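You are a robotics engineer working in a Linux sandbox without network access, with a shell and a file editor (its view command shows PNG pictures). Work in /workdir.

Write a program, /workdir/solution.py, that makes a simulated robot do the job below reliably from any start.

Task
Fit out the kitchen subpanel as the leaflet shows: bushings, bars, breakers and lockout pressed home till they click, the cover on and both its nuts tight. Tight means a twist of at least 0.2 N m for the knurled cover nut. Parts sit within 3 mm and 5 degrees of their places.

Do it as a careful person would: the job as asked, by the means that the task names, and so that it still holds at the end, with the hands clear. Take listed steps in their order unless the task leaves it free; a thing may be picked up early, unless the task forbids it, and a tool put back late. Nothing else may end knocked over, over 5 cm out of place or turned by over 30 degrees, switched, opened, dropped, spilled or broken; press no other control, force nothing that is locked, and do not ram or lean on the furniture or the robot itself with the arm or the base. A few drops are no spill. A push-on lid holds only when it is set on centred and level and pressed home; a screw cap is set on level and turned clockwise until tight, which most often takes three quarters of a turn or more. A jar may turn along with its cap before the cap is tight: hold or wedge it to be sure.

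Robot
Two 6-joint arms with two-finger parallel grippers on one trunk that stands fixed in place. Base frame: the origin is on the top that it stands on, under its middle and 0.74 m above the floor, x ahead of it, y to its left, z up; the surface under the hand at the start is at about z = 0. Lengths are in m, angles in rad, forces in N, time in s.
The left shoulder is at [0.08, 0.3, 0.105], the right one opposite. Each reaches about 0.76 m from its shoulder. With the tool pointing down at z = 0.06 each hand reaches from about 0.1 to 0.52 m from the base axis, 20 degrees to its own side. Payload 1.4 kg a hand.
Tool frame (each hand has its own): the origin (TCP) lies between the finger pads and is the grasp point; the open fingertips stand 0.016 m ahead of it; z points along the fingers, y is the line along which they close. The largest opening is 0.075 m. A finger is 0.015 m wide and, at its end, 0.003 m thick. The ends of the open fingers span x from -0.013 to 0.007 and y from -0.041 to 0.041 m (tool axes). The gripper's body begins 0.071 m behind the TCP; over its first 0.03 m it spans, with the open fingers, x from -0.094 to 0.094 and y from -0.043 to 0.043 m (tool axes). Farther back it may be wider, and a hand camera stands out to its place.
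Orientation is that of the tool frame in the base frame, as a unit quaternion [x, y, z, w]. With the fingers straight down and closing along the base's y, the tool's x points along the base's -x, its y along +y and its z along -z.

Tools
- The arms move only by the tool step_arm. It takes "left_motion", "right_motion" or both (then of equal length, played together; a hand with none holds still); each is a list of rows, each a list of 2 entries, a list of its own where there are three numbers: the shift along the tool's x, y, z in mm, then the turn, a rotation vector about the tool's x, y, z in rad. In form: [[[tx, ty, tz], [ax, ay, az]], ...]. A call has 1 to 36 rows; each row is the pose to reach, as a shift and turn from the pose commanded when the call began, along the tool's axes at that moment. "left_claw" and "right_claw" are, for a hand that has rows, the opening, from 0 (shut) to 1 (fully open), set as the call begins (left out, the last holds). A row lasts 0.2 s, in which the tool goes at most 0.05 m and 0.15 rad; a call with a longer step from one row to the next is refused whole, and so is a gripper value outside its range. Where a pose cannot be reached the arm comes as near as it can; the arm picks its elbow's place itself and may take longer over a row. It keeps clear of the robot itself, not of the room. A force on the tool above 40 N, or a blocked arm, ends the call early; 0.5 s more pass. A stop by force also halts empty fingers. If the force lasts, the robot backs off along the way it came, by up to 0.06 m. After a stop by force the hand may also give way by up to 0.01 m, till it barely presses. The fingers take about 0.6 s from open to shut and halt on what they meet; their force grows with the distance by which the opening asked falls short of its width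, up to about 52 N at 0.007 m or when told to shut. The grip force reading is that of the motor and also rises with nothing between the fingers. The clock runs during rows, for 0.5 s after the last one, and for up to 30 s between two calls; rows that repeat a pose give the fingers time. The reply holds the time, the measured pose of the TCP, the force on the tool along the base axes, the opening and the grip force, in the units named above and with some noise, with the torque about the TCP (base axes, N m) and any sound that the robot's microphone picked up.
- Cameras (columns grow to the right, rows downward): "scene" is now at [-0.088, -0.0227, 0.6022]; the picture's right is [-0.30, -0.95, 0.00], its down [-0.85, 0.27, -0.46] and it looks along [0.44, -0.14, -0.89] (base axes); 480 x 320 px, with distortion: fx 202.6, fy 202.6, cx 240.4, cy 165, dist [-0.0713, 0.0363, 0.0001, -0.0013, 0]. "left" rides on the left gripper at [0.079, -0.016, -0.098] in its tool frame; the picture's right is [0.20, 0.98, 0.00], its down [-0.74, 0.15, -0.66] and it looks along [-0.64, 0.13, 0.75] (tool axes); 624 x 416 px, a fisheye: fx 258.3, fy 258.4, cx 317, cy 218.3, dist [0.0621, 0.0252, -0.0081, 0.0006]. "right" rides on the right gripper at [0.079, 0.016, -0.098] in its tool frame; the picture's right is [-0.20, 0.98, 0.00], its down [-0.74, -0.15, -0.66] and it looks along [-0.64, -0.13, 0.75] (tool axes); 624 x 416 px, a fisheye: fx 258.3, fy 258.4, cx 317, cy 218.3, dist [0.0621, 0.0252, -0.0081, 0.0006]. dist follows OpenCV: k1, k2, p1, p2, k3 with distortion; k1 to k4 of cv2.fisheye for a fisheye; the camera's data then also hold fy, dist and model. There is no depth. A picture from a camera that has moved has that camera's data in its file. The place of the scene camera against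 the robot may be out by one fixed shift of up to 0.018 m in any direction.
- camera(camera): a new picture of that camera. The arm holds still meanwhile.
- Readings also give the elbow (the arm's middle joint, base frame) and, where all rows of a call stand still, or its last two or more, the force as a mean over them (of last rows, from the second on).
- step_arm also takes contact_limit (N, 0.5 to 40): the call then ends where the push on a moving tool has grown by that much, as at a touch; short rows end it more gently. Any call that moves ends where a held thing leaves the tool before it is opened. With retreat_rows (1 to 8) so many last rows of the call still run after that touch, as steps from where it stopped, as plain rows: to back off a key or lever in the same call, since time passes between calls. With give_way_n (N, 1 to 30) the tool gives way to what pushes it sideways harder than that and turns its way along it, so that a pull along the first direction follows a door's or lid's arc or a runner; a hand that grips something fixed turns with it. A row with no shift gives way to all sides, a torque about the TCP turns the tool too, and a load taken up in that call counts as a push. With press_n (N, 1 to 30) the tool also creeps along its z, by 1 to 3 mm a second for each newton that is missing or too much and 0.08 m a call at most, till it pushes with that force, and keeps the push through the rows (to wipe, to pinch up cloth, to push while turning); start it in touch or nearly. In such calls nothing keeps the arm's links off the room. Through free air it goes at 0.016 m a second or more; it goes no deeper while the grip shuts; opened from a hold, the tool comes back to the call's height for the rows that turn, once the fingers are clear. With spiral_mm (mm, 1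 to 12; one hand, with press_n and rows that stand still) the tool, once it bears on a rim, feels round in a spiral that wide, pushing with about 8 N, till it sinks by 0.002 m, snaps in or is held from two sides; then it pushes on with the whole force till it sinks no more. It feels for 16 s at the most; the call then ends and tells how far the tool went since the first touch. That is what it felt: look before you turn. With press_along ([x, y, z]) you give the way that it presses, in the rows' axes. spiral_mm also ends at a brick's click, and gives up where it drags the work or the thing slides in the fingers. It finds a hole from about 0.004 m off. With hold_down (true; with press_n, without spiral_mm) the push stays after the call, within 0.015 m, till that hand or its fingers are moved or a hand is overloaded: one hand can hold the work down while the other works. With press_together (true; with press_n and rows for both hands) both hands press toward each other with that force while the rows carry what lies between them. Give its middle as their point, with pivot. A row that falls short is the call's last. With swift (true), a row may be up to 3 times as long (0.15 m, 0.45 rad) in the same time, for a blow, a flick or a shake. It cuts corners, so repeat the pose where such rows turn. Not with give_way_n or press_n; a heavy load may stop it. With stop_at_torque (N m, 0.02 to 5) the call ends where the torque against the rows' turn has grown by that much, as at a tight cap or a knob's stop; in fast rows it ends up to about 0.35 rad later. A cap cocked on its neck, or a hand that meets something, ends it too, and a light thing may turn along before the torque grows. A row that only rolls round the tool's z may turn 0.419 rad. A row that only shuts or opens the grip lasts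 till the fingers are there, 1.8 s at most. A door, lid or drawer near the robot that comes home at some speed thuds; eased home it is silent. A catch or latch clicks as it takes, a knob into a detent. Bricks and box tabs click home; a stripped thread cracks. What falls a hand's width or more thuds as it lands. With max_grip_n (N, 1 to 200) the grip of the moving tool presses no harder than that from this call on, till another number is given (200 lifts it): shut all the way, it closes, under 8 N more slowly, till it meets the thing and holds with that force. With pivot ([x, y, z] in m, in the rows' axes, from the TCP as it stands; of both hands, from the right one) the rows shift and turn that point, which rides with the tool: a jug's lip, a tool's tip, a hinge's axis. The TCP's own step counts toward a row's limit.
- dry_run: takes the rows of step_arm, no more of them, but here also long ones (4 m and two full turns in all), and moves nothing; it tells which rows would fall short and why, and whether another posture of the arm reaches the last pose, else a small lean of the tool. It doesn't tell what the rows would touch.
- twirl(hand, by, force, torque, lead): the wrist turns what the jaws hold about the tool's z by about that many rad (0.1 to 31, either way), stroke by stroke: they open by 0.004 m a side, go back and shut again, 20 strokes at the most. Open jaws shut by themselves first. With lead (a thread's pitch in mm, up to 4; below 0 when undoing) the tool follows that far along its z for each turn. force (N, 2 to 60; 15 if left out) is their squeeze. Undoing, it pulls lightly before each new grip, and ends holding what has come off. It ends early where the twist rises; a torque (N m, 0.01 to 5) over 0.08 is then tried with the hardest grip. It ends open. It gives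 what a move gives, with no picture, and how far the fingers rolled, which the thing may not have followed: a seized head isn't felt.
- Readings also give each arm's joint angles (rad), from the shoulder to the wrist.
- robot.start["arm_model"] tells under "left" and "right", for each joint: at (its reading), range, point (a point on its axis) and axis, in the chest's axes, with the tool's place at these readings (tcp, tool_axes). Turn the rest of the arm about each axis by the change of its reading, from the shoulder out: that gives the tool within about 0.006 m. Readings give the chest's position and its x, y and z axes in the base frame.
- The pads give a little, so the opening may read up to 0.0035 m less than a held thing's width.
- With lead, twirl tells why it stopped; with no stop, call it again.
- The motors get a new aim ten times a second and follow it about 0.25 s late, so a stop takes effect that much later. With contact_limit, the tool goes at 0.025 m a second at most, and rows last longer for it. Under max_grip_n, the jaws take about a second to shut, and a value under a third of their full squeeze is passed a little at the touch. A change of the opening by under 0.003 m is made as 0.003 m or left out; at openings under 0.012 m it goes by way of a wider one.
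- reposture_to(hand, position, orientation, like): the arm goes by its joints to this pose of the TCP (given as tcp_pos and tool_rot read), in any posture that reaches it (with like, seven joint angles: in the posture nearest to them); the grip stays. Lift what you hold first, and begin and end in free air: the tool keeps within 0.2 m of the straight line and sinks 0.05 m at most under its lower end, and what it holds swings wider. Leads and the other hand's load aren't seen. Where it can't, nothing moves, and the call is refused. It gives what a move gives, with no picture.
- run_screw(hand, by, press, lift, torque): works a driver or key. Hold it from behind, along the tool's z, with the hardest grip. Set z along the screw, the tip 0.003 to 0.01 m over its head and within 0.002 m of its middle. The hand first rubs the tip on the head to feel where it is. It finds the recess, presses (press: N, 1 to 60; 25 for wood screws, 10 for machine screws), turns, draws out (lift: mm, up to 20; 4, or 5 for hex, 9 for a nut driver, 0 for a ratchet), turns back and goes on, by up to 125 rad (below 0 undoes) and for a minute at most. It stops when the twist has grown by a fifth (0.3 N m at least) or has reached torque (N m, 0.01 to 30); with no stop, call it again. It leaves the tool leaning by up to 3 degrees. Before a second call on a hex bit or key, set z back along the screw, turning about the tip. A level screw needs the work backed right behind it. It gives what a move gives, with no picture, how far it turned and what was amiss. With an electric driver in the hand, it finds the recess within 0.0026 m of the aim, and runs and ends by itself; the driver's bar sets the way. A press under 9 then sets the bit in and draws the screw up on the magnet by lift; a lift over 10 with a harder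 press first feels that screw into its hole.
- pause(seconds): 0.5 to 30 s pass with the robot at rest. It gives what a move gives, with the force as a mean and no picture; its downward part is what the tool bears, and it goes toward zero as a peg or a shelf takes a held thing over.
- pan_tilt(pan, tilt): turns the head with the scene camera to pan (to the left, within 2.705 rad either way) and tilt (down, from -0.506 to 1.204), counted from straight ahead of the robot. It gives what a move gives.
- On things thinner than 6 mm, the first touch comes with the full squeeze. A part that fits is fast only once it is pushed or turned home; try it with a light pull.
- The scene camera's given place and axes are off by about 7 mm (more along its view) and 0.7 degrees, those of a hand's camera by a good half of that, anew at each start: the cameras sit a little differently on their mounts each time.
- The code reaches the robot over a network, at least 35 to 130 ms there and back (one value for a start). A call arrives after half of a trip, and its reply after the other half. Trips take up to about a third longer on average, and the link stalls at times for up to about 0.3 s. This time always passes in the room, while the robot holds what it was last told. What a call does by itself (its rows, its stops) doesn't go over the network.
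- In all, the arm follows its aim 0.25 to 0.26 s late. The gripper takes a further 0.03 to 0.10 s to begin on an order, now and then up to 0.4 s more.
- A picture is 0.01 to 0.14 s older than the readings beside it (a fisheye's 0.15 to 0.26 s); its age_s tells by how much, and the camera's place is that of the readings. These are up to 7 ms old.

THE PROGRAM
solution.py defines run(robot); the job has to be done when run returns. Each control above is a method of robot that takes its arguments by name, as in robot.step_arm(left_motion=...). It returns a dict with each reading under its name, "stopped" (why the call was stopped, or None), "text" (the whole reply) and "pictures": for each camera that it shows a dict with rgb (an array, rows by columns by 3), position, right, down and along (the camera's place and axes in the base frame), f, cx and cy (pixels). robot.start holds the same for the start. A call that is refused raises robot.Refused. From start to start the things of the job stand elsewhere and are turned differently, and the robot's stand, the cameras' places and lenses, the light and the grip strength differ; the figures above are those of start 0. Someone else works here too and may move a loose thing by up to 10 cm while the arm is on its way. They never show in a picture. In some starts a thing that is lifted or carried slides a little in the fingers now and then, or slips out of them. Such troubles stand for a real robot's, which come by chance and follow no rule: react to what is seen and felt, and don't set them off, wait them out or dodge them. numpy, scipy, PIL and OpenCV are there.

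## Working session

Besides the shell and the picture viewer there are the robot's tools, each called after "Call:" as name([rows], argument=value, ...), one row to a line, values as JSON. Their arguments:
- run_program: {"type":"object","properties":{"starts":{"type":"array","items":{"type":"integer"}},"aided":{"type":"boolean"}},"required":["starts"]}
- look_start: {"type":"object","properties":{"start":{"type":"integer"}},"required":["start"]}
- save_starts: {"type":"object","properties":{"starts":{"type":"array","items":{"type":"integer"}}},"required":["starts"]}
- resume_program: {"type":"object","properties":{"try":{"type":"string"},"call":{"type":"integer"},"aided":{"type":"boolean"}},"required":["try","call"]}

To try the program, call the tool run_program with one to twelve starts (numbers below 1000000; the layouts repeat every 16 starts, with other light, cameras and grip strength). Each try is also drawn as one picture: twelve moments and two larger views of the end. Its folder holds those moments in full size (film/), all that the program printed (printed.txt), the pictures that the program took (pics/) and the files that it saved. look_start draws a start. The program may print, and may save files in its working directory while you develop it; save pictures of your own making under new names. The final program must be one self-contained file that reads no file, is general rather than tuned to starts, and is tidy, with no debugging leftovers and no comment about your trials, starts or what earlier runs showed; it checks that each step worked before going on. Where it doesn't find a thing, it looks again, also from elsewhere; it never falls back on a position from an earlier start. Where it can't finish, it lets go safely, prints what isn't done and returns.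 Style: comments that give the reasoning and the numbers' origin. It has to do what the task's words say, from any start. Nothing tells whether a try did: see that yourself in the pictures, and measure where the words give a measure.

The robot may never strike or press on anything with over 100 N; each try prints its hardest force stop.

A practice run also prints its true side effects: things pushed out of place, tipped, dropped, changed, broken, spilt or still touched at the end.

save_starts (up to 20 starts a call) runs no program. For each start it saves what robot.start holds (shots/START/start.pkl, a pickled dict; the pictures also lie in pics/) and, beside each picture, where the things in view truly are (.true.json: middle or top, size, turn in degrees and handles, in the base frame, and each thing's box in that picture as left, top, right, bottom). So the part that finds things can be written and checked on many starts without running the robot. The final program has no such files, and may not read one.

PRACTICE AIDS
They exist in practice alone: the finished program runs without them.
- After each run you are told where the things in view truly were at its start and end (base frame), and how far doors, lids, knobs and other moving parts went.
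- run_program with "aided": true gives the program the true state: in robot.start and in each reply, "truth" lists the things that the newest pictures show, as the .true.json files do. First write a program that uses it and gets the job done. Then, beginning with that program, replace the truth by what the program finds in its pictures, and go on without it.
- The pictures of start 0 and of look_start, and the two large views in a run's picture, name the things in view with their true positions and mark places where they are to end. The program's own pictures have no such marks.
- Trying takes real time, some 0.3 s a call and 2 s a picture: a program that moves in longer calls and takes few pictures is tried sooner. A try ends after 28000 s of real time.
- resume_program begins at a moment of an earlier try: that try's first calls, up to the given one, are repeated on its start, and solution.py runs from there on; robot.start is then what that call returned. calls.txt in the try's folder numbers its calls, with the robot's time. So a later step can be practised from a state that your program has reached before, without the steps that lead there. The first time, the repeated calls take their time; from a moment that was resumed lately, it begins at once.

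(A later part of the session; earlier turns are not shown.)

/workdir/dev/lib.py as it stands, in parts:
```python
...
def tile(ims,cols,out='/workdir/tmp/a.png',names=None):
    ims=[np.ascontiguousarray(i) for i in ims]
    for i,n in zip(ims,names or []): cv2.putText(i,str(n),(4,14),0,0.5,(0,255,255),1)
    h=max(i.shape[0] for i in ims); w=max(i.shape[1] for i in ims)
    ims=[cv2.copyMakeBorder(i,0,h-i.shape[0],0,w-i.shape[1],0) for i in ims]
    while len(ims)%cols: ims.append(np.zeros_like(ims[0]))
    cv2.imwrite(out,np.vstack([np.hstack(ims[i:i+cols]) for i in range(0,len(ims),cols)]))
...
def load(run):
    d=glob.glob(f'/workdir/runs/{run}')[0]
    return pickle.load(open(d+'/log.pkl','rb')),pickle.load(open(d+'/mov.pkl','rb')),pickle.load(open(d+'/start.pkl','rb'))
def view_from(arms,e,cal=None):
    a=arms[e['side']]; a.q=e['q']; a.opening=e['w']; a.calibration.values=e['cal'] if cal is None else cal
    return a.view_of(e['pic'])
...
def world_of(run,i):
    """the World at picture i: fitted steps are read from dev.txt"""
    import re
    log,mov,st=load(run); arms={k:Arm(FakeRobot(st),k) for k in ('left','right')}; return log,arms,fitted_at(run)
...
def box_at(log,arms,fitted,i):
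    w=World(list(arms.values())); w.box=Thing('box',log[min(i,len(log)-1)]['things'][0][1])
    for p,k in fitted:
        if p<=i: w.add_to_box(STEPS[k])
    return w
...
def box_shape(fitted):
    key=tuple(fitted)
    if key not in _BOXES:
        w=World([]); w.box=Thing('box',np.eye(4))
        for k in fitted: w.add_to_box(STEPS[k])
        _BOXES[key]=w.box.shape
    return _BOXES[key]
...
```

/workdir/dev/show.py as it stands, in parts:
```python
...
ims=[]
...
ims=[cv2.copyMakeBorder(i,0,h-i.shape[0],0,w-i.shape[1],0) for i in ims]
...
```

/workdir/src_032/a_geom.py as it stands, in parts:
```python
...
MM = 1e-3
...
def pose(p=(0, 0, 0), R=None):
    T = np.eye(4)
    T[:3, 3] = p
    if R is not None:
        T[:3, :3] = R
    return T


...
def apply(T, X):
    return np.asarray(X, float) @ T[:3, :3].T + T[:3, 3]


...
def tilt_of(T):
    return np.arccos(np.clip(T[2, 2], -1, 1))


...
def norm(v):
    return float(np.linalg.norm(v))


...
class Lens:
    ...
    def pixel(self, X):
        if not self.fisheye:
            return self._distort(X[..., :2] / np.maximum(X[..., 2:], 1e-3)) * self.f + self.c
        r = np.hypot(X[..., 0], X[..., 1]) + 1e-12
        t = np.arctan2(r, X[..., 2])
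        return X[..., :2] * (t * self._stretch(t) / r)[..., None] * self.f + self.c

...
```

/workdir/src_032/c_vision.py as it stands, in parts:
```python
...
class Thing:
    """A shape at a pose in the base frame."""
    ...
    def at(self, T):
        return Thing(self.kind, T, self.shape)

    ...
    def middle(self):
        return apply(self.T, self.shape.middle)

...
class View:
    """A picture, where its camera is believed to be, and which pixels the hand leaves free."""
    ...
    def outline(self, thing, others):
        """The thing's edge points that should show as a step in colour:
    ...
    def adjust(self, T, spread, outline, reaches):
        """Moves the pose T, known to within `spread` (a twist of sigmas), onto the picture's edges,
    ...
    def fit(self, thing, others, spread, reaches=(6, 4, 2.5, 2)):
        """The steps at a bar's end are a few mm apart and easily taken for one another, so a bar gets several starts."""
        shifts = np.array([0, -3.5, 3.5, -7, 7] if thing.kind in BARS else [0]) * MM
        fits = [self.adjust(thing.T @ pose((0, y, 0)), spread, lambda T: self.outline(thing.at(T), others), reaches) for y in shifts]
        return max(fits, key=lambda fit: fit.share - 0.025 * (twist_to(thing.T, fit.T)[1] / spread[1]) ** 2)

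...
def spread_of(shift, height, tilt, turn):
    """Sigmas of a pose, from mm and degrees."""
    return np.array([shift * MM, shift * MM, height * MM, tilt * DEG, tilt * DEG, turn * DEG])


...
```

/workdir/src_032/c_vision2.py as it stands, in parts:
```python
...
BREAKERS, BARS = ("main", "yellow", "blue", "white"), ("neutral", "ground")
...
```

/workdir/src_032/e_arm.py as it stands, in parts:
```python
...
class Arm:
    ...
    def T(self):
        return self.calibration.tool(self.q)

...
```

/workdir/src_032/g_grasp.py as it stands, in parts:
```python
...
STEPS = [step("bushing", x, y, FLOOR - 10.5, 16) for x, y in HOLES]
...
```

```bash
cd /workdir/dev; awk '/===== 4 neutral/{f=1} f' ../runs/036_start241/dev.txt | grep -v "note right stopped in row . (right hand): the force on the tool changed\|ckpt\|survey" | cut -c1-150 | head -110; cat ../src/g_grasp.py
```

```text
[377s p46 m131] ===== 4 neutral cpu 139
[381s p47 m132]   pick right neutral 81 [-2.6  4.3  1.4 -0.   0.   0.5] z -4.4 cost 1.45 lean 0.5 0.2 play 8.0 0
[384s p48 m133]   pick right neutral 21 [ -0.  -10.1   5.9   0.    0.    0.6] z 1.6 cost 1.45 lean 0.5 0.2 play 8.0 0
[394s p48 m141]   bench -4.5 [-7.1 -2.5 -0.3]
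[397s p48 m144]   at grasp [-0.6  0.3 -0.2] [7.5 3.1 0.9]
[398s p48 m145]   gripped 8.7 10.4 [0.1 1.  0.6] [4.4 1.6 0.2]
[398s p49 m145]     hold 0.54 51 [-0.3 -0.9 -0.3 -0.1 -0.   0.1]
[400s p50 m146]     hold 0.52 100 [ 0.5 -0.9  0.1  0.2 -0.   0.2]
[406s p51 m147]     held 551 0.58 [ 0.  -0.   0.3] 0.59 [-0.2  0.2  0.1] 8.7
[406s p51 m147]     box 0.66 534 [-0.5 -0.  -0.3 -0.1  0.3 -0.2]
[406s p51 m147]   align neutral 14 [ 1.5 -0.8 -0.6 -0.2 -0.5  0.1]
[414s p52 m154]     held 550 0.43 [ 0.3 -0.7 -0.3] 0.54 [ 0.9 -1.2 -2.3] 8.7
[414s p52 m154]     SLID 2.5 [ 0.9 -1.2 -2.3]
[414s p52 m154]   lowered (0, 0) [-1.   0.5  4.7  3.2  0.8  0. ] [-0.4 -2.3  2.1]
[422s p54 m161]     held 551 0.49 [ 1.9 -2.6 -3. ] 0.53 [ 1.5 -1.9 -4.8] 8.7
[422s p54 m161]     SLID 3.9 [ 1.9 -2.6 -3. ]
[422s p54 m161]   lowered (-0.0, -2.5) [-1.6 -4.7  5.4  0.4  0.6 -0.3] [-1.3 -0.7  1.7]
[430s p56 m168]     held 551 0.45 [ 2.2 -3.  -3. ] 0.49 [ 2.1 -2.6 -5.7] 8.7
[430s p56 m168]     SLID 4.1 [ 2.2 -3.  -3. ]
[430s p56 m168]   lowered (-0.0, -3.5) [-1.1 -3.9  5.7 -0.1  0.4 -0.3] [ 0.4 -2.1  3.2]
[438s p58 m176]     held 550 0.51 [ 2.4 -3.5 -2.8] 0.49 [ 0.3 -0.2 -6.5] 8.7
[438s p58 m176]     SLID 4.1 [ 2.4 -3.5 -2.8]
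[438s p58 m176]   lowered (-1.8, 0.0) [-2.  -0.6  6.1 -0.   0.3 -0.3] [-0.7 -1.   1.8]
[446s p60 m184]     held 550 0.51 [ 2.8 -4.2 -2.4] 0.45 [ 1.1 -1.6 -3.9] 8.7
[446s p60 m184]     SLID 3.9 [ 2.8 -4.2 -2.4]
[446s p60 m184]   lowered (1.8, -0.0) [-0.4 -3.2  6.6 -0.2  0.8  0.1] [-2.3 -0.5  0.4]
[454s p62 m192]     held 549 0.49 [ 2.9 -4.4 -3.7] 0.48 [ 0.8 -1.  -5.2] 8.7
[454s p62 m192]     SLID 5.0 [ 2.9 -4.4 -3.7]
[454s p62 m192]   lowered (0.1, 7.0) [-1.8  6.5  6.8  1.5  0.5  0. ] [-3.3 -1.4  1. ]
[461s p64 m199]     held 550 0.49 [ 2.  -3.3 -3.9] 0.53 [ 0.3 -0.5 -6.6] 8.7
[461s p64 m199]     SLID 4.3 [ 2.  -3.3 -3.9]
[461s p64 m199]   lowered (-0.1, -7.0) [-1.2 -5.6  5.9  0.3  0.2 -0. ] [-2.7 -2.4  0.7]
[466s p66 m203]     held 550 0.44 [ 2.1 -3.4 -4.3] 0.48 [ 1.5 -2.  -6.3] 8.7
[466s p66 m203]     SLID 4.7 [ 2.1 -3.4 -4.3]
[466s p66 m203]   lowered (-1.8, 3.5) [-1.   2.7  6.4  0.3 -0.1  0.1] [-4.  -1.2  1.3]
[476s p68 m212]     held 549 0.48 [ 2.2 -3.5 -4.5] 0.47 [ 1.7 -2.4 -7.1] 8.7
[476s p68 m212]     SLID 4.9 [ 2.2 -3.5 -4.5]
[476s p68 m212]   lowered (1.8, -3.5) [-0.9 -5.   5.7  0.1  0.5  0. ] [-3.6 -2.3  0.5]
[484s p70 m220]     held 549 0.44 [ 2.1 -3.4 -5.6] 0.46 [ 1.  -1.5 -7.7] 8.7
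[484s p70 m220]     SLID 5.5 [ 2.1 -3.4 -5.6]
[484s p70 m220]   lowered (1.8, 3.5) [-1.3  2.3  6.   0.7  0.4 -0.5] [-4.1 -1.6 -1.2]
[494s p72 m229]     held 549 0.52 [ 1.9 -3.3 -5. ] 0.52 [ 1.5 -2.7 -4.7] 8.7
[494s p72 m229]     SLID 4.8 [ 1.9 -3.3 -5. ]
[494s p72 m229]   lowered (-1.8, -3.5) [-1.4 -3.8  5.7 -0.7  0.  -0.3] [-4.1 -2.   1.7]
[499s p73 m235] TROUBLE the neutral doesn't go in
[502s p75 m237]     held 550 0.47 [ 1.6 -2.7 -5.7] 0.50 [0.2 0.5 7.8] 8.7
[502s p75 m237]     SLID 5.2 [ 1.6 -2.7 -5.7]
[502s p75 m237]     box 0.69 520 [-0.4 -0.7  0.1 -0.   0.4 -0.2]
[502s p75 m237]   align neutral 14 [-0.4  2.9 -0.3  0.6 -0.1  0.2]
[506s p76 m241]     held 550 0.49 [ 1.7 -2.8 -5.5] 0.49 [ 0.7 -1.  -8.5] 8.7
[506s p76 m241]     SLID 5.0 [ 1.7 -2.8 -5.5]
[506s p76 m241]     box 0.68 528 [-0.3  0.4  0.6  0.2  0.3 -0. ]
[506s p76 m241]   align neutral 14 [-0.7 -2.9 -0.9 -0.6  0.1 -0.3]
[507s p77 m242]     held 550 0.47 [ 1.6 -2.7 -5.8] 0.48 [0.2 0.6 7.8] 8.7
[507s p77 m242]     SLID 5.3 [ 1.6 -2.7 -5.8]
[507s p77 m242]     box 0.68 522 [-0.7  1.   0.4  0.   0.3  0.1]
[507s p77 m242]   align neutral 14 [ 0.4 -0.1  0.7  0.4 -0.  -0.1]
[514s p78 m249]     held 549 0.42 [ 1.8 -3.1 -6.2] 0.50 [ 0.7 -0.8 -8.6] 8.7
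[514s p78 m249]     SLID 6.7 [ 0.7 -0.8 -8.6]
[514s p78 m249]   lowered (0, 0) [ 0.   2.9  3.4  3.  -1.7  0.3] [0.5 0.  1.6]
[522s p80 m255]     held 550 0.50 [ 1.  -1.2 -8.7] 0.49 [ 1.3 -1.6 -7. ] 8.7
[522s p80 m255]     SLID 7.0 [ 1.  -1.2 -8.7]
[522s p80 m255]   lowered (-0.0, -2.5) [-0.8 -3.9  3.2 -0.1  0.3 -0.2] [-1.  -0.6  0.4]
[524s p80 m256]   press 14 [-0.5 -3.2 35.6] [-0.8 -1.7 15.9] 8.7
[526s p80 m257]   press 21 [-0.8 -2.7 35.3] [-2.2 -2.6 23.2] 8.7
[528s p80 m258]   press 30 [-3.1 -3.8 30.5] [-1.7 -3.5 30.8] 8.7
[530s p80 m259]   nudge [-3.2 -3.8 30.3] [-0.7 -3.  34.6]
[531s p80 m260]   note right stopped in row 4 (right hand): the force on the tool passed its limit at 41 N (the readings are from after the stop); the
[537s p81 m264]     box 0.82 635 [-0.2 -0.6  0.3 -0.3  0.5 -0.2]
[537s p81 m264]   check 0.79 108 [-1.6 -4.5  3.   0.6  3.4 -0.3]
[547s p81 m270]   on top [-0.  -0.1  6.1] [-4.  -1.4  0. ]
[549s p81 m271]   press 14 [ 0.8  0.9 43.5] [ 3.2 -0.3 19.9] 29.5
[551s p81 m272]   press 21 [ 0.7  0.7 43.1] [ 3.6 -0.8 21.5] 29.5
[553s p81 m273]   press 30 [-1.6 -0.  38.4] [ 6.1 -2.  29.2] 29.5
[555s p81 m274]   nudge [-1.7 -0.1 38.1] [ 5.4 -2.9 32.8]
[556s p81 m275]   nudge [-1.9 -0.  37.7] [ 4.7 -3.7 38.5]
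[557s p81 m276]   note right stopped in row 3 (right hand): the force on the tool passed its limit at 44 N (the readings are from after the stop); the
[563s p82 m280]     box 0.83 974 [-1.   0.7  0.3  0.3  0.3  0.2]
[563s p82 m280]   check 0.74 101 [-3.3  2.   9.1  0.3  1.5 -1.5]
[563s p82 m280] TROUBLE the neutral isn't home
[585s p85 m283]   pick right neutral 46 [ -1.8 -25.2  31.9   0.    0.    0.8] z 61.4 cost 0.89 lean 0.0 0.0 play 8.0 0
[597s p86 m284]   pick right neutral 21 [  1.4  16.9 -60.8  -0.   -0.    0.5] z 0.6 cost 0.9 lean 0.0 0.0 play 8.0 0
[597s p86 m284] TROUBLE the neutral can't be gripped where it is
[630s p89 m287]     see cover -0.07 0.65 97 0.3 [ 5.6  4.5 -4.1  0.7  0.8 -0.1]
[630s p89 m287]     box 0.84 900 [-0.6  0.1 -0.3  0.2  0.7 -0.2]
[630s p89 m287]   aside [-0.025  0.051  0.004] [-0.025  0.051  0.004]
[630s p89 m287] TROUBLE no neutral is within reach
[835s p103 m303] TROUBLE no neutral is to be seen
[839s p105 m305]     see yellow -0.42 0.18 33 0.32 [-2.9  2.  -0.6 -0.1  0.  -6.8]
[889s p109 m309]     new yellow [ 0.439 -0.488 -0.002] -7 up [-0.  0.  1.] -2.2
[954s p113 m314]     see ground -0.4 0.45 36 0.28 [-0.7  3.8 -0.7 -0.3 -0.  -1.2]
[984s p116 m317]     new neutral [0.342 0.029 0.   ] -100 up [ 0.15 -0.02  0.99] -1.6
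[1006s p117 m319]     new ground [0.515 0.121 0.003] -160 up [-0.  0.  1.] 2.5
[1006s p117 m319]   pick right neutral 77 [  -0.3  -30.7   -1.6  -13.1    1.8 -178.2] z -1.0 cost 0.49 lean 0.1 0.0 play 8.0 0
[1019s p118 m320] TROUBLE the neutral isn't where it was
[1096s p125 m327]     see main -0.07 0.65 54 0.27 [-1.2  0.2  0.2 -0.5 -0.2  3.5]
[1153s p132 m335] TROUBLE no neutral is to be seen
[1226s p138 m341]     new neutral [ 0.422 -0.093  0.056] -1 up [ 0.42 -0.04  0.91] 51.8
[1244s p139 m342]     box 0.77 734 [-2.8 -1.  -1.6  0.1  0.6 -0.2]
[1244s p139 m342]   aside [0.089 0.101 0.059] [0.089 0.101 0.059]
[1262s p140 m344]     see neutral 0.05 0.57 114 0.16 [  0.3 -34.7   0.3   7.    2.    1.3]
[1262s p140 m344]   pick right neutral 21 [  0.3 -34.7   0.3   7.    2.    1.3] z 57.7 cost 0.29 lean 0.0 0.0 play 8.0 0
[1270s p141 m345]   pick right neutral 21 [  3.  -35.9   3.8  -5.6  -7.8  -0.8] z 59.8 cost 0.3 lean 0.0 0.0 play 8.0 0
[1270s p141 m345] TROUBLE the neutral can't be gripped where it is
[1270s p141 m345] GAVE UP the neutral can't be gripped where it is
[1289s p143 m348] FINISHED 4


# ----------------------------------------------------------------------------
# The job, and how each part can be held.
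# ----------------------------------------------------------------------------

# A part's place in the box, and the heights above it at which the hand stops to look and correct:
# the last is 4 to 5 mm over the first thing that the part can touch.
Step = namedtuple("Step", "kind seat stops")


def step(kind, x, y, z, *stops):
    return Step(kind, flat(x * MM, y * MM, 0, z * MM), [stop * MM for stop in stops])


# The leaflet's pictures 2 to 9, in their order.  Breakers go from left to right, screws to the front.
STEPS = [step("bushing", x, y, FLOOR - 10.5, 16) for x, y in HOLES]
STEPS += [step(kind, x, y, 17, 14) for kind, (x, y) in HOLDERS.items()]
STEPS += [step("main", RAIL_X, 3 * PITCH, RAIL_FLOOR, 50, 16)]
STEPS += [step(kind, RAIL_X, (1.5 - k) * PITCH, RAIL_FLOOR, 62, 16)
          for k, kind in enumerate(("yellow", "blue", "white", "yellow", "yellow", "blue"))]
STEPS += [step("cover", 0, 0, RIM, 34, 18)]
STEPS += [step("nut", x, y, RIM + 3, 16) for x, y in STUDS]
STEPS += [step("lockout", RAIL_X - 10, 3 * PITCH, RAIL_FLOOR + 56, 17)]

# Where along the part's x the pads bear and between which heights (mm), its width there, the ways
# the hand may face (degrees against the part), a cost that ranks the grips, how far each open finger
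# stands off (mm), and whether the fingertips first come to rest on the part at the lower height.
Grip = namedtuple("Grip", "x low top width yaws cost play rests", defaults=(0.0, 8.0, False))
ACROSS_Y, ACROSS_X, ANY_WAY = (0, 180), (90, -90), range(-180, 180, 15)
# Seated breakers are 3 mm apart, too little for a finger, so they go in by the handle.  The tips then
# rest on the top, which carries the push.
NARROW_BREAKER = [Grip(-9, 56, 67, 11.4, ACROSS_Y, 0, 3.5, True), Grip(0, 44, 56, 46, ACROSS_X, 0.6), Grip(0, 44, 56, 24.8, ACROSS_Y, 0.6)]
BAR = [Grip(0, 14.3, 21.6, 10.4, ACROSS_X)]
# In a tight spot a round part is taken higher up with less play, and right by a wall with the pads' front half.
GRIPS = dict(bushing=[Grip(0, 13.5, 21.3, 29, ANY_WAY)] + [Grip(x, 15.5, 21.3, 29, ANY_WAY, 0.3 + x / 10, 4.0) for x in (0, 4)],
             nut=[Grip(0, 4, 13.7, 25, ANY_WAY)] + [Grip(x, 5, 13.7, 25, ANY_WAY, 0.3 + x / 10, 4.0) for x in (0, 4.5)],
             neutral=BAR, ground=BAR, yellow=NARROW_BREAKER, blue=NARROW_BREAKER, white=NARROW_BREAKER,
             main=[Grip(0, 44, 56, 52.6, ACROSS_Y), Grip(-9, 56, 67, 39, ACROSS_Y, 0.2, 3.5, True), Grip(0, 44, 56, 46, ACROSS_X, 0.3)],
             cover=[Grip(-13.1, 10, 30, 13.2, ACROSS_X)],
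             lockout=[Grip(0, 8, 20, 16, ACROSS_X), Grip(0, 8, 20, 46.8, ACROSS_Y, 0.2)])
# To press a part home from above, the fingertips stand on its top in the same way.
PRESSES = dict(bushing=Grip(0, 21.3, 23, 19, ANY_WAY), main=Grip(4, 56, 58, 30, (0,)), lockout=Grip(0, 20, 22, 22, ACROSS_Y),
               **dict.fromkeys(("neutral", "ground"), Grip(0, 21.6, 23.6, 30, ACROSS_Y)),
               **dict.fromkeys(("yellow", "blue", "white"), Grip(0, 56, 58, 17, ACROSS_Y)))
LOW_PARTS = ("bushing", "nut", "lockout") + BARS
PAD = FELT_SKIN[0][FELT_SKIN[0][:, 1] == 0]
RELEASE = 3.0  # mm from each finger to the part after letting go

# hold: the tool in the part's axes once it is gripped; reach: the same while the part still stands.
Grasp = namedtuple("Grasp", "grip hold reach cost")


def grasp_of(grip, yaw, lean, side):
    """Leaning about the line of closing lasts till the part is set down.  Leaning sideways
    lasts only till the pads shut and turn the part square to them."""
    R = hand_down(0, (lean, 0))
    pad = PAD @ R.T
    pad[:, 2] += grip.low * MM - pad[:, 2].min()
    bearing = pad[pad[:, 2] <= grip.top * MM].mean(0)
    tool = pose((-bearing[0], 0, grip.low * MM - (PAD @ R.T)[:, 2].min()), R)
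    middle = pose(UP * bearing[2])
    tipped = raised(middle @ pose(R=rot((side, 0, 0))) @ inv(middle), 0.4 * abs(side) * grip.width * MM)
    along = pose((grip.x * MM, 0, 0))
    facing = flat(0, 0, yaw) @ along if grip.yaws is ANY_WAY else along @ flat(0, 0, yaw)
    return Grasp(grip, facing @ tool, facing @ tipped @ tool, grip.cost + abs(lean) + 3 * abs(side))


GRASPS = {kind: sorted((grasp_of(grip, yaw * DEG, lean, side) for grip in grips for yaw in grip.yaws
                        for lean in (0, 0.1, 0.2, 0.3, 0.4, 0.5, 0.6, 0.7, 0.78, -0.1, -0.2, -0.3, -0.4, -0.5)
                        for side in ((0,) if grip.yaws is ANY_WAY or grip.rests else (0, 0.1, -0.1, 0.2, -0.2, 0.3, -0.3))),
                       key=lambda grasp: grasp.cost) for kind, grips in GRIPS.items()}


def opening_for(grip, play):
    return min((grip.width + 2 * play) * MM, FULL_OPENING)


def blocked(arm, T, point, things):
    """Whether something stands between a point and the camera of a hand at T."""
    sight = np.linspace(point, apply(T, arm.calibration.camera()[:3, 3]), 24)[3:]
    return clearance(np.c_[sight, np.full(len(sight), 4 * MM)], things, MM) < 0


def awkwardness(arm, T, opening, things, spare=0.0, margin=1.0):
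    """A cost for having the hand at T and `spare` above it; infinite if it doesn't reach or fit.
    A plan keeps the full margins, so that there is a part of them left when it is carried out."""
    q = arm.solve(T)
    if min(arm.chain.slack(q), arm.slack(raised(T, spare))) < SLACK * max(margin, 0.55):
        return np.inf
    spheres = arm.spheres(q, arm.hand(opening))
    gap = min(clearance(spheres, things, 8 * MM), lowest(spheres[spheres[:, 3] > 0]))
    if 0 < gap < 8 * MM:  # the cover juts out, so there may be less room on the way down
        gap = min(clearance(spheres + (0, 0, h, 0), things, gap) for h in (0.015, 0.03))
    own = min(arm.own_room(arm.solve(raised(T, h)), opening) - 0.3 * h for h in (0, 0.014)) if q[1] > 1.2 else np.inf
    if gap < 1.5 * MM * margin or own < 3 * MM * margin:
        return np.inf
    tight = 0.5 * (1 - gap / (8 * MM)) + max(0, 1 - own / (14 * MM))
    stretched = max(0, q[2] + 0.65) * (q[3] < 0.05)  # a wrist bent far down on a straighter elbow lags by degrees
    return tight + 0.1 * abs(q[5]) + stretched + 0.4 * blocked(arm, T, apply(T, TIPS), things)


def best_place(arm, kind, hold, grip, places, things, spare, margin=1.0):
    """The handiest of the places for a part held that way: a cost and the place."""
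    return min(((awkwardness(arm, T @ hold, opening_for(grip, RELEASE), things, spare, margin), T) for T in places),
               key=lambda option: option[0])


def ferrying(grasp):
    """Setting a part down and taking it again is as bad as a grasp that leans by this much."""
    return 0.8


def shunning(part, T):
    """A cost for going at a part much as in a try that has failed."""
    return sum(max(0, 0.8 - norm(twist_to(T, tried)[3:]) * 1.3) for tried in part.shunned)


def best_grasp(arm, part, others, then, under=np.inf):
    """The cheapest grasp of a part, or None.  `then` tells the cost of what is to follow it."""
    best = None
    for grasp in pinches(arm, part.kind, tuple(part.T[2, :3].round(2))) if tilt_of(part.T) > 0.35 else GRASPS[part.kind]:
        if grasp.cost > under:
            break
        T = part.T @ grasp.reach
        cost = grasp.cost + awkwardness(arm, T, opening_for(grasp.grip, grasp.grip.play), others, 6 * MM) + shunning(part, T)
        if cost < under and (cost := cost + then(grasp) + blocked(arm, raised(T, 20 * MM), part.middle, others)) < under:
            best, under = grasp._replace(cost=cost), cost
    return best
```

```bash
cd /workdir/dev; cat show.py | head -30; cat > t102.py <<'E'
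from lib import *
# crops round a kind of part, plain and with the believed outline: RUN kind half scale idx...
run,kind,half,sc=sys.argv[1],sys.argv[2],int(sys.argv[3]),float(sys.argv[4]); log,arms,fitted=world_of(run,0); ims=[]
for i in map(int,sys.argv[5:]):
    e=log[i]; v=view_from(arms,e); n=log[min(i+1,len(log)-1)]; a=arms[e['side']]
    if e['held']: t=Thing(e['held'][0],e['held'][1])
    else: t=min([Thing(k,T) for k,T in n['things']+e['things'] if k==kind]+[Thing(kind,log[i]['things'][0][1]@STEPS[4+(kind=='ground')].seat)],key=lambda t:norm(t.middle-v.place[:3,3]))
    u=v.pixel(t.middle[None])[0]
    im=cv2.getRectSubPix(v.rgb[...,::-1].copy(),(2*half,2*half),(float(u[0]),float(u[1]))); im=cv2.resize(im,None,fx=sc,fy=sc,interpolation=cv2.INTER_CUBIC); im=np.clip((np.maximum(im,0)/255.)**0.75*270,0,255).astype(np.uint8)
    b=im.copy(); P=v.outline(t,[])[0]
    for p in v.pixel(apply(t.T,P)): cv2.circle(b,tuple(((p-u+half)*sc-0.5).round().astype(int)),1,(255,0,255),-1)
    ims.append(np.vstack([im[::-1,::-1],b[::-1,::-1]]))
tile(ims,len(ims),names=sys.argv[5:])
E
python - <<'E'
from lib import *
log,mov,st=load('036_start237'); e=log[82]; print(e.keys(), e['held'])
E
```

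```text
import sys,cv2,numpy as np,pickle
# show.py log out cols scale crop(x0,y0,x1,y1 in upright picture) idx...
log=pickle.load(open(sys.argv[1],'rb')); out=sys.argv[2]; cols=int(sys.argv[3]); sc=float(sys.argv[4]); x0,y0,x1,y1=map(int,sys.argv[5].split(','))
ims=[]
for i in map(int,sys.argv[6:]):
    e=log[i]; im=e['pic']['rgb'][...,::-1]
    if e['pic']['model']=='fisheye': im=im[::-1,::-1]
    im=cv2.resize(im[y0:y1,x0:x1],None,fx=sc,fy=sc,interpolation=cv2.INTER_CUBIC if sc>1 else cv2.INTER_AREA)
    cv2.putText(im,f"{i} {e['name']}",(4,14),0,0.5,(0,255,255),1); ims.append(im)
h=max(i.shape[0] for i in ims); w=max(i.shape[1] for i in ims)
ims=[cv2.copyMakeBorder(i,0,h-i.shape[0],0,w-i.shape[1],0) for i in ims]
while len(ims)%cols: ims.append(np.zeros_like(ims[0]))
cv2.imwrite(out,np.vstack([np.hstack(ims[i:i+cols]) for i in range(0,len(ims),cols)]))
dict_keys(['name', 'pic', 'side', 'q', 'w', 'cal', 'place', 'T', 'time', 'held', 'things']) ('neutral', array([[-0.   , -1.   , -0.002, -0.   ],
       [-1.   , -0.   ,  0.   ,  0.   ],
       [-0.   ,  0.002, -1.   ,  0.032],
       [ 0.   ,  0.   ,  0.   ,  1.   ]]))
```

```bash
cd /workdir/dev; sed -i "s/if e\['held'\]: t=Thing(e\['held'\]\[0\],e\['held'\]\[1\])/if e['held']: t=Thing(e['held'][0],e['T']@e['held'][1])/" t102.py; python t102.py 036_start237 neutral 80 2.1 80 81 83 84 85; cp ../tmp/a.png ../tmp/b.png;  python t102.py 036_start241 neutral 80 2.1 46 47 48 50 51; python - <<'E'
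import cv2,numpy as np
a,b=cv2.imread('/workdir/tmp/b.png'),cv2.imread('/workdir/tmp/a.png'); cv2.imwrite('/workdir/tmp/a.png',np.vstack([a,b]))
E
```

```text
(no output)
```

View /workdir/tmp/a.png

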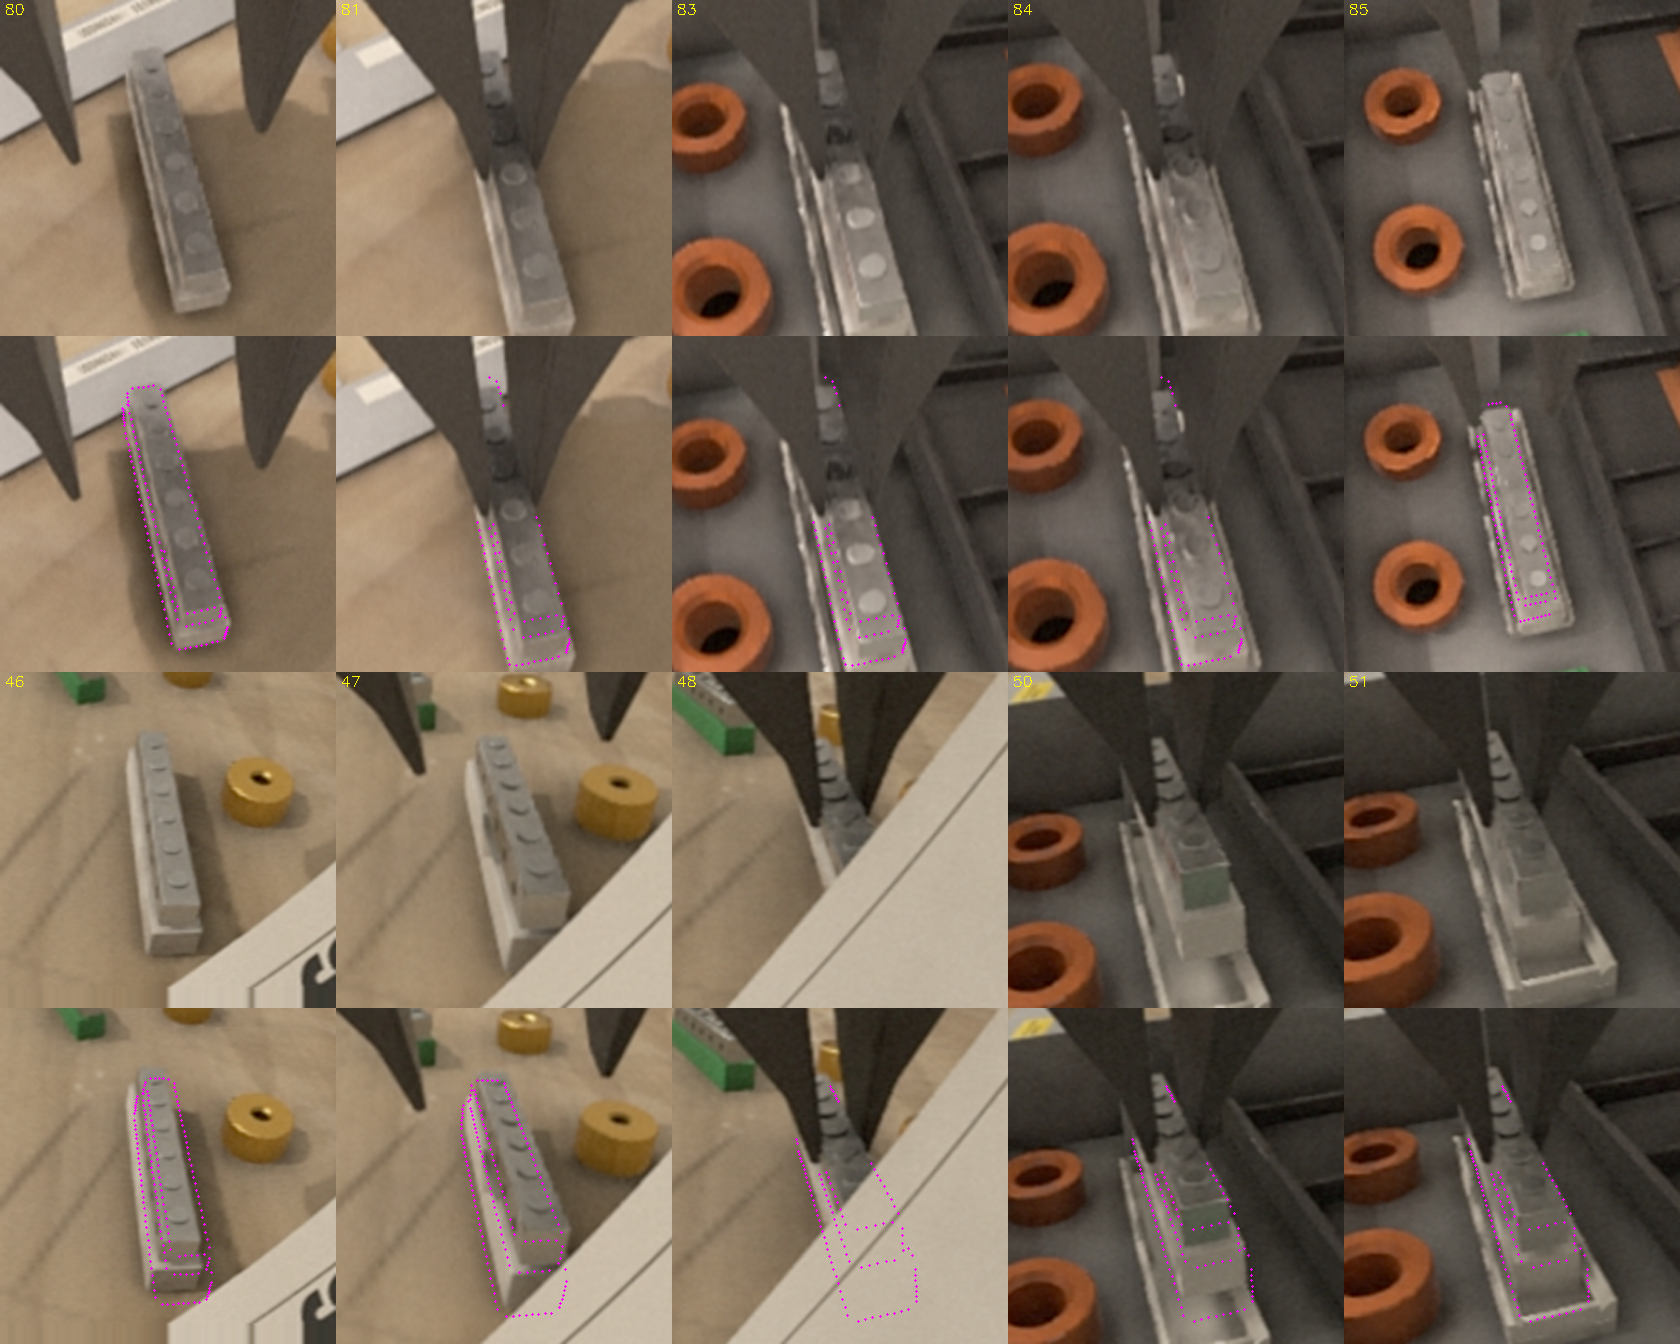

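```bash
cd /workdir/dev; cat > t103.py <<'E'
from lib import *
# zoom on the near end of a held bar: RUN idx...
run=sys.argv[1]; log,arms,fitted=world_of(run,0); ims=[]; half,sc=48,4
for i in map(int,sys.argv[2:]):
    e=log[i]; v=view_from(arms,e); t=Thing(e['held'][0],e['T']@e['held'][1]); eye=v.place[:3,3]
    end=min((apply(t.T,(0,s*0.03,0.012)) for s in (1,-1)),key=lambda p:norm(p-eye)); u=v.pixel(end[None])[0]
    im=cv2.getRectSubPix(v.rgb[...,::-1].copy(),(2*half,2*half),(float(u[0]),float(u[1]))); im=cv2.resize(im,None,fx=sc,fy=sc,interpolation=cv2.INTER_CUBIC); im=np.clip((np.maximum(im,0)/255.)**0.9*330,0,255).astype(np.uint8)
    b=im.copy(); P=v.outline(t,[])[0]
    for p in v.pixel(apply(t.T,P)): cv2.circle(b,tuple(((p-u+half)*sc-0.5).round().astype(int)),1,(255,0,255),-1)
    if e['name'] in('align','press'):
        w=box_at(log,arms,fitted,i); f=v.fit(w.box,[t],spread_of(6,6,1.5,1.5),(8,5,3,2,2)); bx=w.box.at(f.T); P=v.outline(bx,[t])[0]
        for p in v.pixel(apply(bx.T,P)): cv2.circle(b,tuple(((p-u+half)*sc-0.5).round().astype(int)),1,(0,255,255),-1)
    ims.append(np.vstack([im[::-1,::-1],b[::-1,::-1]]))
tile(ims,len(ims),names=sys.argv[2:])
E
python t103.py 036_start237 81 82 83 84
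```

```text
(no output)
```

View /workdir/tmp/a.png

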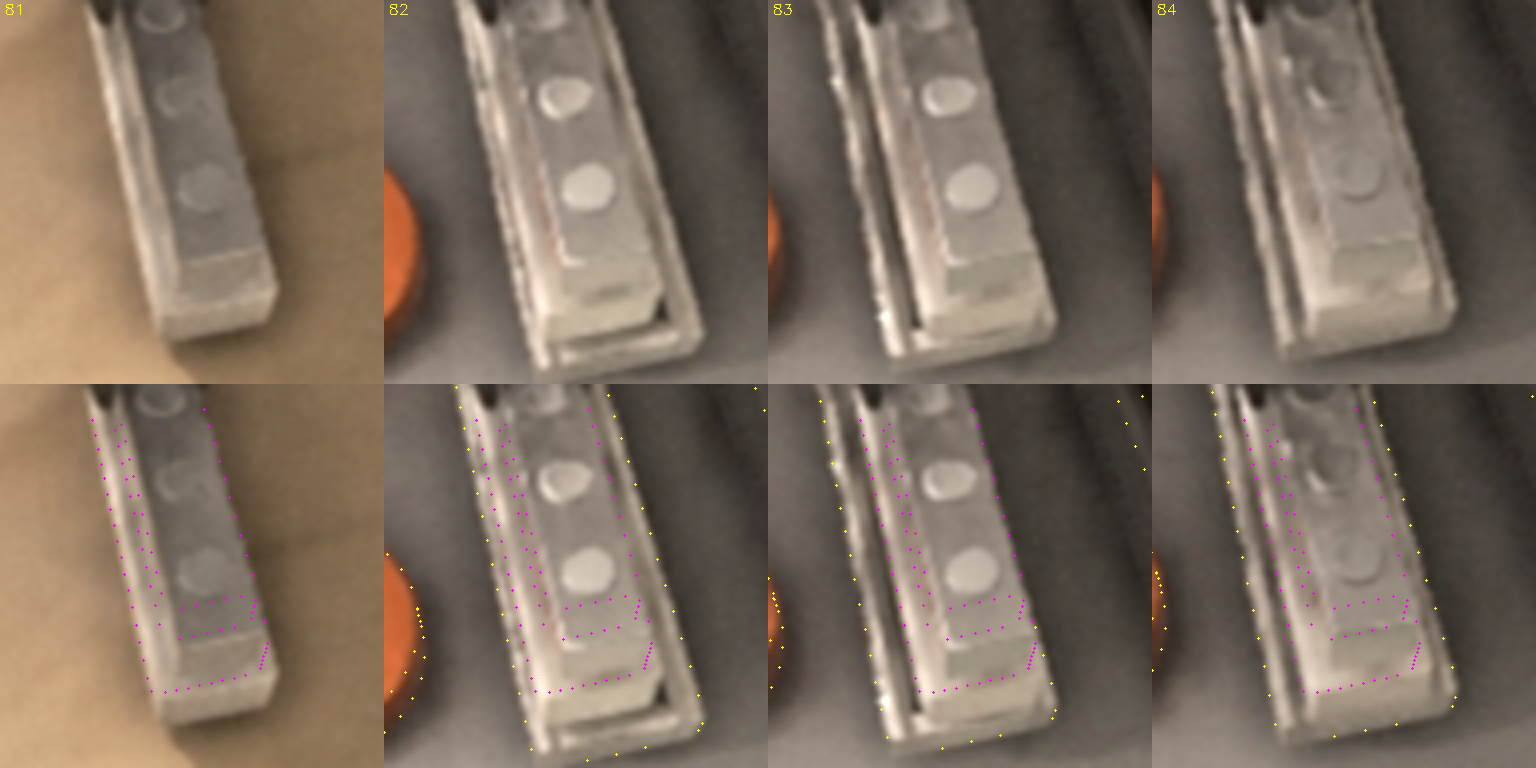

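```bash
cd /workdir/dev; cat > mkbars.py <<'E'
from lib import *
# every picture taken with a bar in the fingers
out=[]
for run in sorted(os.path.basename(os.path.dirname(p)) for p in glob.glob('/workdir/runs/*/log.pkl')):
    try: log,arms,fitted=world_of(run,0)
    except Exception as x: continue
    g=0
    for i,e in enumerate(log):
        if e['held'] and e['held'][0] in BARS:
            if not(log[i-1]['held']): g=i
            v=view_from(arms,e); out.append(dict(run=run,i=i,grip=g,name=e['name'],pic=e['pic'],place=v.place,free=v.free,T=e['T'],held=e['held'],things=e['things'],fitted=[k for p,k in fitted if p<=i],side=e['side']))
pickle.dump(out,open('/workdir/tmp/bars.pkl','wb')); print(len(out),len({(o['run'],o['grip']) for o in out}))
E
python mkbars.py; cat >> lib.py <<'E'
def bars():
    for e in pickle.load(open('/workdir/tmp/bars.pkl','rb')):
        v=View(e['pic'],e['place']); v.free=e['free']
        yield e,v,Thing(e['held'][0],e['T']@e['held'][1]),[Thing(k,T,box_shape(e['fitted']) if k=='box' else None) for k,T in e['things']]
E
cat > t104.py <<'E'
from lib import *
for e,v,t,others in bars():
    if e['name']!='pick' or t.tipped and tilt_of(t.T)>0.5: continue
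    s=np.sign((v.place[:3,3]-t.middle)@t.T[:3,1]); row=[]
    for y in np.arange(-12,12.1,1.5):
        f=v.adjust(t.T@pose((0,s*y*MM,0)),spread_of(0.7,0.7,0.5,0.7),lambda T:v.outline(t.at(T),others),(3,2,2)); row.append(f.share)
    lean=np.arccos(-e['T'][2,2])
    print(e['run'][-3:],'%3d'%e['i'],t.kind[0],e['side'][0],'%.1f'%lean,' '.join('%2d'%(99*r) for r in row),'best %+.1f'%(np.argmax(row)*1.5-12),f.count)
E
python t104.py
```

```text
290 74
t10  40 n r 0.3 58 41 39 54 45 53 50 72 70 56 48 45 40 50 44 39 35 best -1.5 80
222  39 n r 0.6 37 36 41 40 48 55 68 72 73 70 50 47 41 34 36 31 29 best +0.0 113
222  46 g l 0.0 37 30 36 41 73 68 80 81 82 46 46 47 45 38 45 41 42 best +0.0 93
222  51 g r 0.0 26 26 29 38 37 56 50 73 65 35 44 37 34 40 31 29 30 best -1.5 98
223  52 n l 0.0 52 52 53 40 35 45 59 67 71 71 49 45 56 56 47 43 41 best +0.0 101
223  57 n r 0.0 34 55 55 39 43 70 70 71 70 68 42 47 55 49 51 51 35 best -1.5 94
223  62 g l 0.0 24 29 30 26 33 34 46 41 76 78 75 35 35 39 36 35 39 best +1.5 96
223  67 g r 0.0 23 28 23 22 28 29 52 50 70 66 34 34 32 34 34 30 27 best +0.0 93
224  39 n l 0.2 42 41 58 56 61 57 49 80 74 78 50 53 53 44 54 46 49 best -1.5 100
224  44 n r 0.0 64 69 50 46 49 61 63 78 78 57 54 51 49 51 44 53 47 best -1.5 99
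224  50 g l 0.2 24 23 22 25 30 30 43 47 70 73 73 35 36 34 31 34 34 best +3.0 95
224  55 g r 0.0 23 21 30 24 19 26 29 36 41 67 66 37 36 36 36 32 30 best +1.5 103
225  43 n r 0.4 38 39 45 40 50 54 50 45 48 50 51 52 51 49 55 58 62 best +12.0 97
225  80 g l 0.3 45 44 29 32 33 51 79 79 77 45 44 34 36 37 37 35 30 best -3.0 108
225  85 g r 0.0 22 23 22 24 39 43 39 64 60 33 33 33 25 26 33 33 30 best -1.5 90
226  46 n r 0.6 44 41 39 44 36 47 45 50 59 57 44 45 48 38 49 55 72 best +12.0 119
226  66 g l 0.2 27 25 24 31 29 57 52 68 70 71 33 35 35 34 34 33 34 best +1.5 98
226  71 g r 0.0 32 30 23 27 29 48 46 77 74 72 35 36 36 33 39 39 32 best -1.5 100
227  37 n r 0.2 55 65 66 68 66 60 66 84 79 83 86 66 59 86 86 77 75 best +9.0 31
227  38 n r 0.3 55 48 44 41 49 48 59 63 93 92 44 44 63 61 33 46 34 best +0.0 94
227  44 g l 0.0 34 43 42 30 38 49 52 70 89 89 40 45 42 34 35 33 35 best +1.5 99
227  49 g r 0.0 32 34 33 33 39 39 72 69 69 76 50 39 39 50 48 39 40 best +1.5 81
228  47 n r 0.3 47 55 61 59 42 49 62 62 86 87 88 55 63 61 63 60 51 best +3.0 91
228  52 g l 0.1 33 38 37 39 46 50 78 75 68 42 42 38 34 39 34 38 37 best -3.0 97
228  57 g r 0.0 28 24 30 25 28 65 65 69 67 66 38 37 40 32 41 42 32 best -1.5 94
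229  40 n r 0.3 50 50 49 47 52 53 70 89 86 82 56 49 56 53 53 42 47 best -1.5 100
229  46 g l 0.3 31 32 28 24 37 32 27 83 84 82 28 28 39 38 40 32 32 best +0.0 72
229  51 g r 0.0 27 29 22 33 31 64 68 38 67 66 41 42 35 30 43 43 44 best -3.0 99
230  37 n r 0.2 55 59 68 51 39 71 71 41 56 39 41 37 47 36 36 39 41 best -4.5 104
230  42 g r 0.4 11 13 13 13 10 15 13 15 69 69 69 18 24 22 21 23 23 best +3.0 70
231  39 n r 0.4 36 36 44 56 55 47 48 40 51 74 73 71 52 54 42 53 59 best +1.5 126
231  45 g l 0.2 15 52 45 36 31 51 74 76 34 47 36 37 37 30 27 30 29 best -1.5 109
231  50 g r 0.0 25 21 30 26 25 60 55 66 63 37 36 33 32 39 37 34 31 best -1.5 100
232  63 n r 0.7 34 34 49 48 41 46 38 39 42 42 44 49 49 41 49 58 70 best +12.0 120
232  71 n r 0.0 59 64 51 56 58 57 42 73 70 42 36 45 41 40 55 52 36 best -1.5 80
232  72 n r 0.0 54 53 44 54 50 62 62 76 73 73 50 43 51 64 52 46 35 best -1.5 69
232  77 n r 0.5 51 54 46 50 53 51 46 72 71 72 59 59 47 64 64 58 56 best +1.5 68
232  93 n r 0.0 62 59 60 55 50 54 76 75 73 88 53 48 54 56 49 45 38 best +1.5 102
232 100 g r 0.7 35 30 38 38 43 67 70 70 76 41 38 36 38 30 26 18 24 best +0.0 124
046  41 n r 0.2 33 39 53 55 47 47 70 65 51 43 43 41 55 46 38 34 40 best -3.0 107
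046  47 g r 0.4 18 18 26 32 30 34 32 80 79 80 37 39 37 39 47 47 38 best -1.5 72
233  45 n r 0.0 34 44 48 48 66 79 77 95 95 41 63 59 40 53 53 44 37 best -1.5 89
233  51 g l 0.1 29 24 28 28 27 47 47 78 78 35 36 39 33 37 34 36 30 best +0.0 90
233  56 g r 0.0 22 29 21 37 30 50 44 70 68 67 37 36 33 28 29 27 28 best -1.5 89
234  46 n r 0.2 40 43 45 46 43 50 49 41 82 82 82 49 51 51 45 49 49 best +3.0 78
234  52 g l 0.0 25 24 28 28 30 46 38 82 80 76 34 35 37 38 36 34 33 best -1.5 88
234  57 g r 0.0 23 26 21 28 25 58 57 68 66 65 32 32 31 36 36 36 26 best -1.5 94
235  36 n r 0.2 50 49 71 80 73 69 71 79 67 73 76 72 76 73 70 65 62 best -7.5 53
235  41 g l 0.0 26 27 32 35 28 33 64 73 74 77 38 33 42 41 38 41 31 best +1.5 83
235  46 g r 0.0 23 21 26 31 41 29 57 77 78 76 40 36 34 38 37 36 28 best +0.0 91
236  36 n l 0.0 46 51 49 40 48 48 69 78 87 86 59 57 54 54 52 52 45 best +0.0 99
236  41 n r 0.0 53 52 40 37 46 65 67 68 82 47 44 52 52 41 47 41 36 best +0.0 99
236  47 g l 0.0 30 27 26 24 30 40 47 74 74 34 35 35 33 37 31 34 35 best +0.0 98
236  52 g r 0.0 27 30 24 32 37 41 57 69 69 36 35 31 31 34 29 33 24 best -1.5 99
237  60 n l 0.7 35 52 51 46 85 85 84 72 68 46 44 48 31 34 37 39 35 best -6.0 113
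237  81 n r 0.0 41 36 36 36 49 47 37 33 45 46 65 65 64 46 41 50 53 best +4.5 98
238  43 n r 0.6 46 44 49 48 51 54 86 87 86 73 53 52 47 50 34 40 44 best -1.5 119
238  49 g l 0.0 34 29 23 26 25 46 42 75 76 33 34 41 42 36 44 34 37 best +0.0 93
238  54 g r 0.0 30 29 34 39 47 54 48 73 76 43 44 41 43 47 44 42 34 best +0.0 80
239  49 n r 0.5 39 45 49 39 41 77 80 86 83 45 47 37 36 37 42 46 45 best -1.5 110
239  54 g l 0.0 37 37 27 40 33 56 49 80 76 46 46 44 40 38 42 38 40 best -1.5 93
239  59 g r 0.0 33 39 30 29 43 38 68 68 75 74 47 46 47 49 48 47 40 best +0.0 90
240  43 n r 0.6 36 49 45 45 52 54 84 83 82 72 43 39 41 38 37 33 41 best -3.0 115
240  48 g l 0.2 24 28 28 23 25 30 32 46 49 69 66 43 43 32 38 37 32 best +1.5 82
240  53 g r 0.0 21 30 25 26 30 29 62 45 83 83 44 41 44 45 44 46 46 best +0.0 83
241  48 n r 0.5 48 50 46 50 47 51 52 56 55 50 52 52 51 54 61 61 60 best +10.5 51
241  49 n r 0.6 37 50 85 85 82 51 57 37 52 46 46 46 40 47 44 37 35 best -9.0 111
242  42 n l 0.0 51 43 49 51 55 49 40 76 74 87 85 59 49 64 60 60 57 best +1.5 77
242  47 n r 0.0 55 57 44 53 50 61 61 78 76 50 46 46 59 49 47 50 37 best -1.5 104
242  53 g l 0.3 34 29 37 31 35 33 33 59 59 77 75 30 30 36 39 39 37 best +1.5 78
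242  58 g r 0.0 37 36 34 37 38 60 61 73 72 71 46 45 44 36 44 41 40 best -1.5 105
243  40 n l 0.1 41 43 65 64 46 51 62 78 78 59 67 58 60 59 57 50 50 best +0.0 90
243  45 n r 0.0 37 35 67 63 64 68 70 43 43 46 58 48 50 44 37 35 33 best -3.0 100
243  53 g l 0.0 25 30 30 41 48 70 77 78 32 42 40 34 35 34 35 28 34 best -1.5 95
243  58 g r 0.0 22 26 25 28 30 52 50 75 75 73 39 39 37 36 40 40 38 best -1.5 100
```

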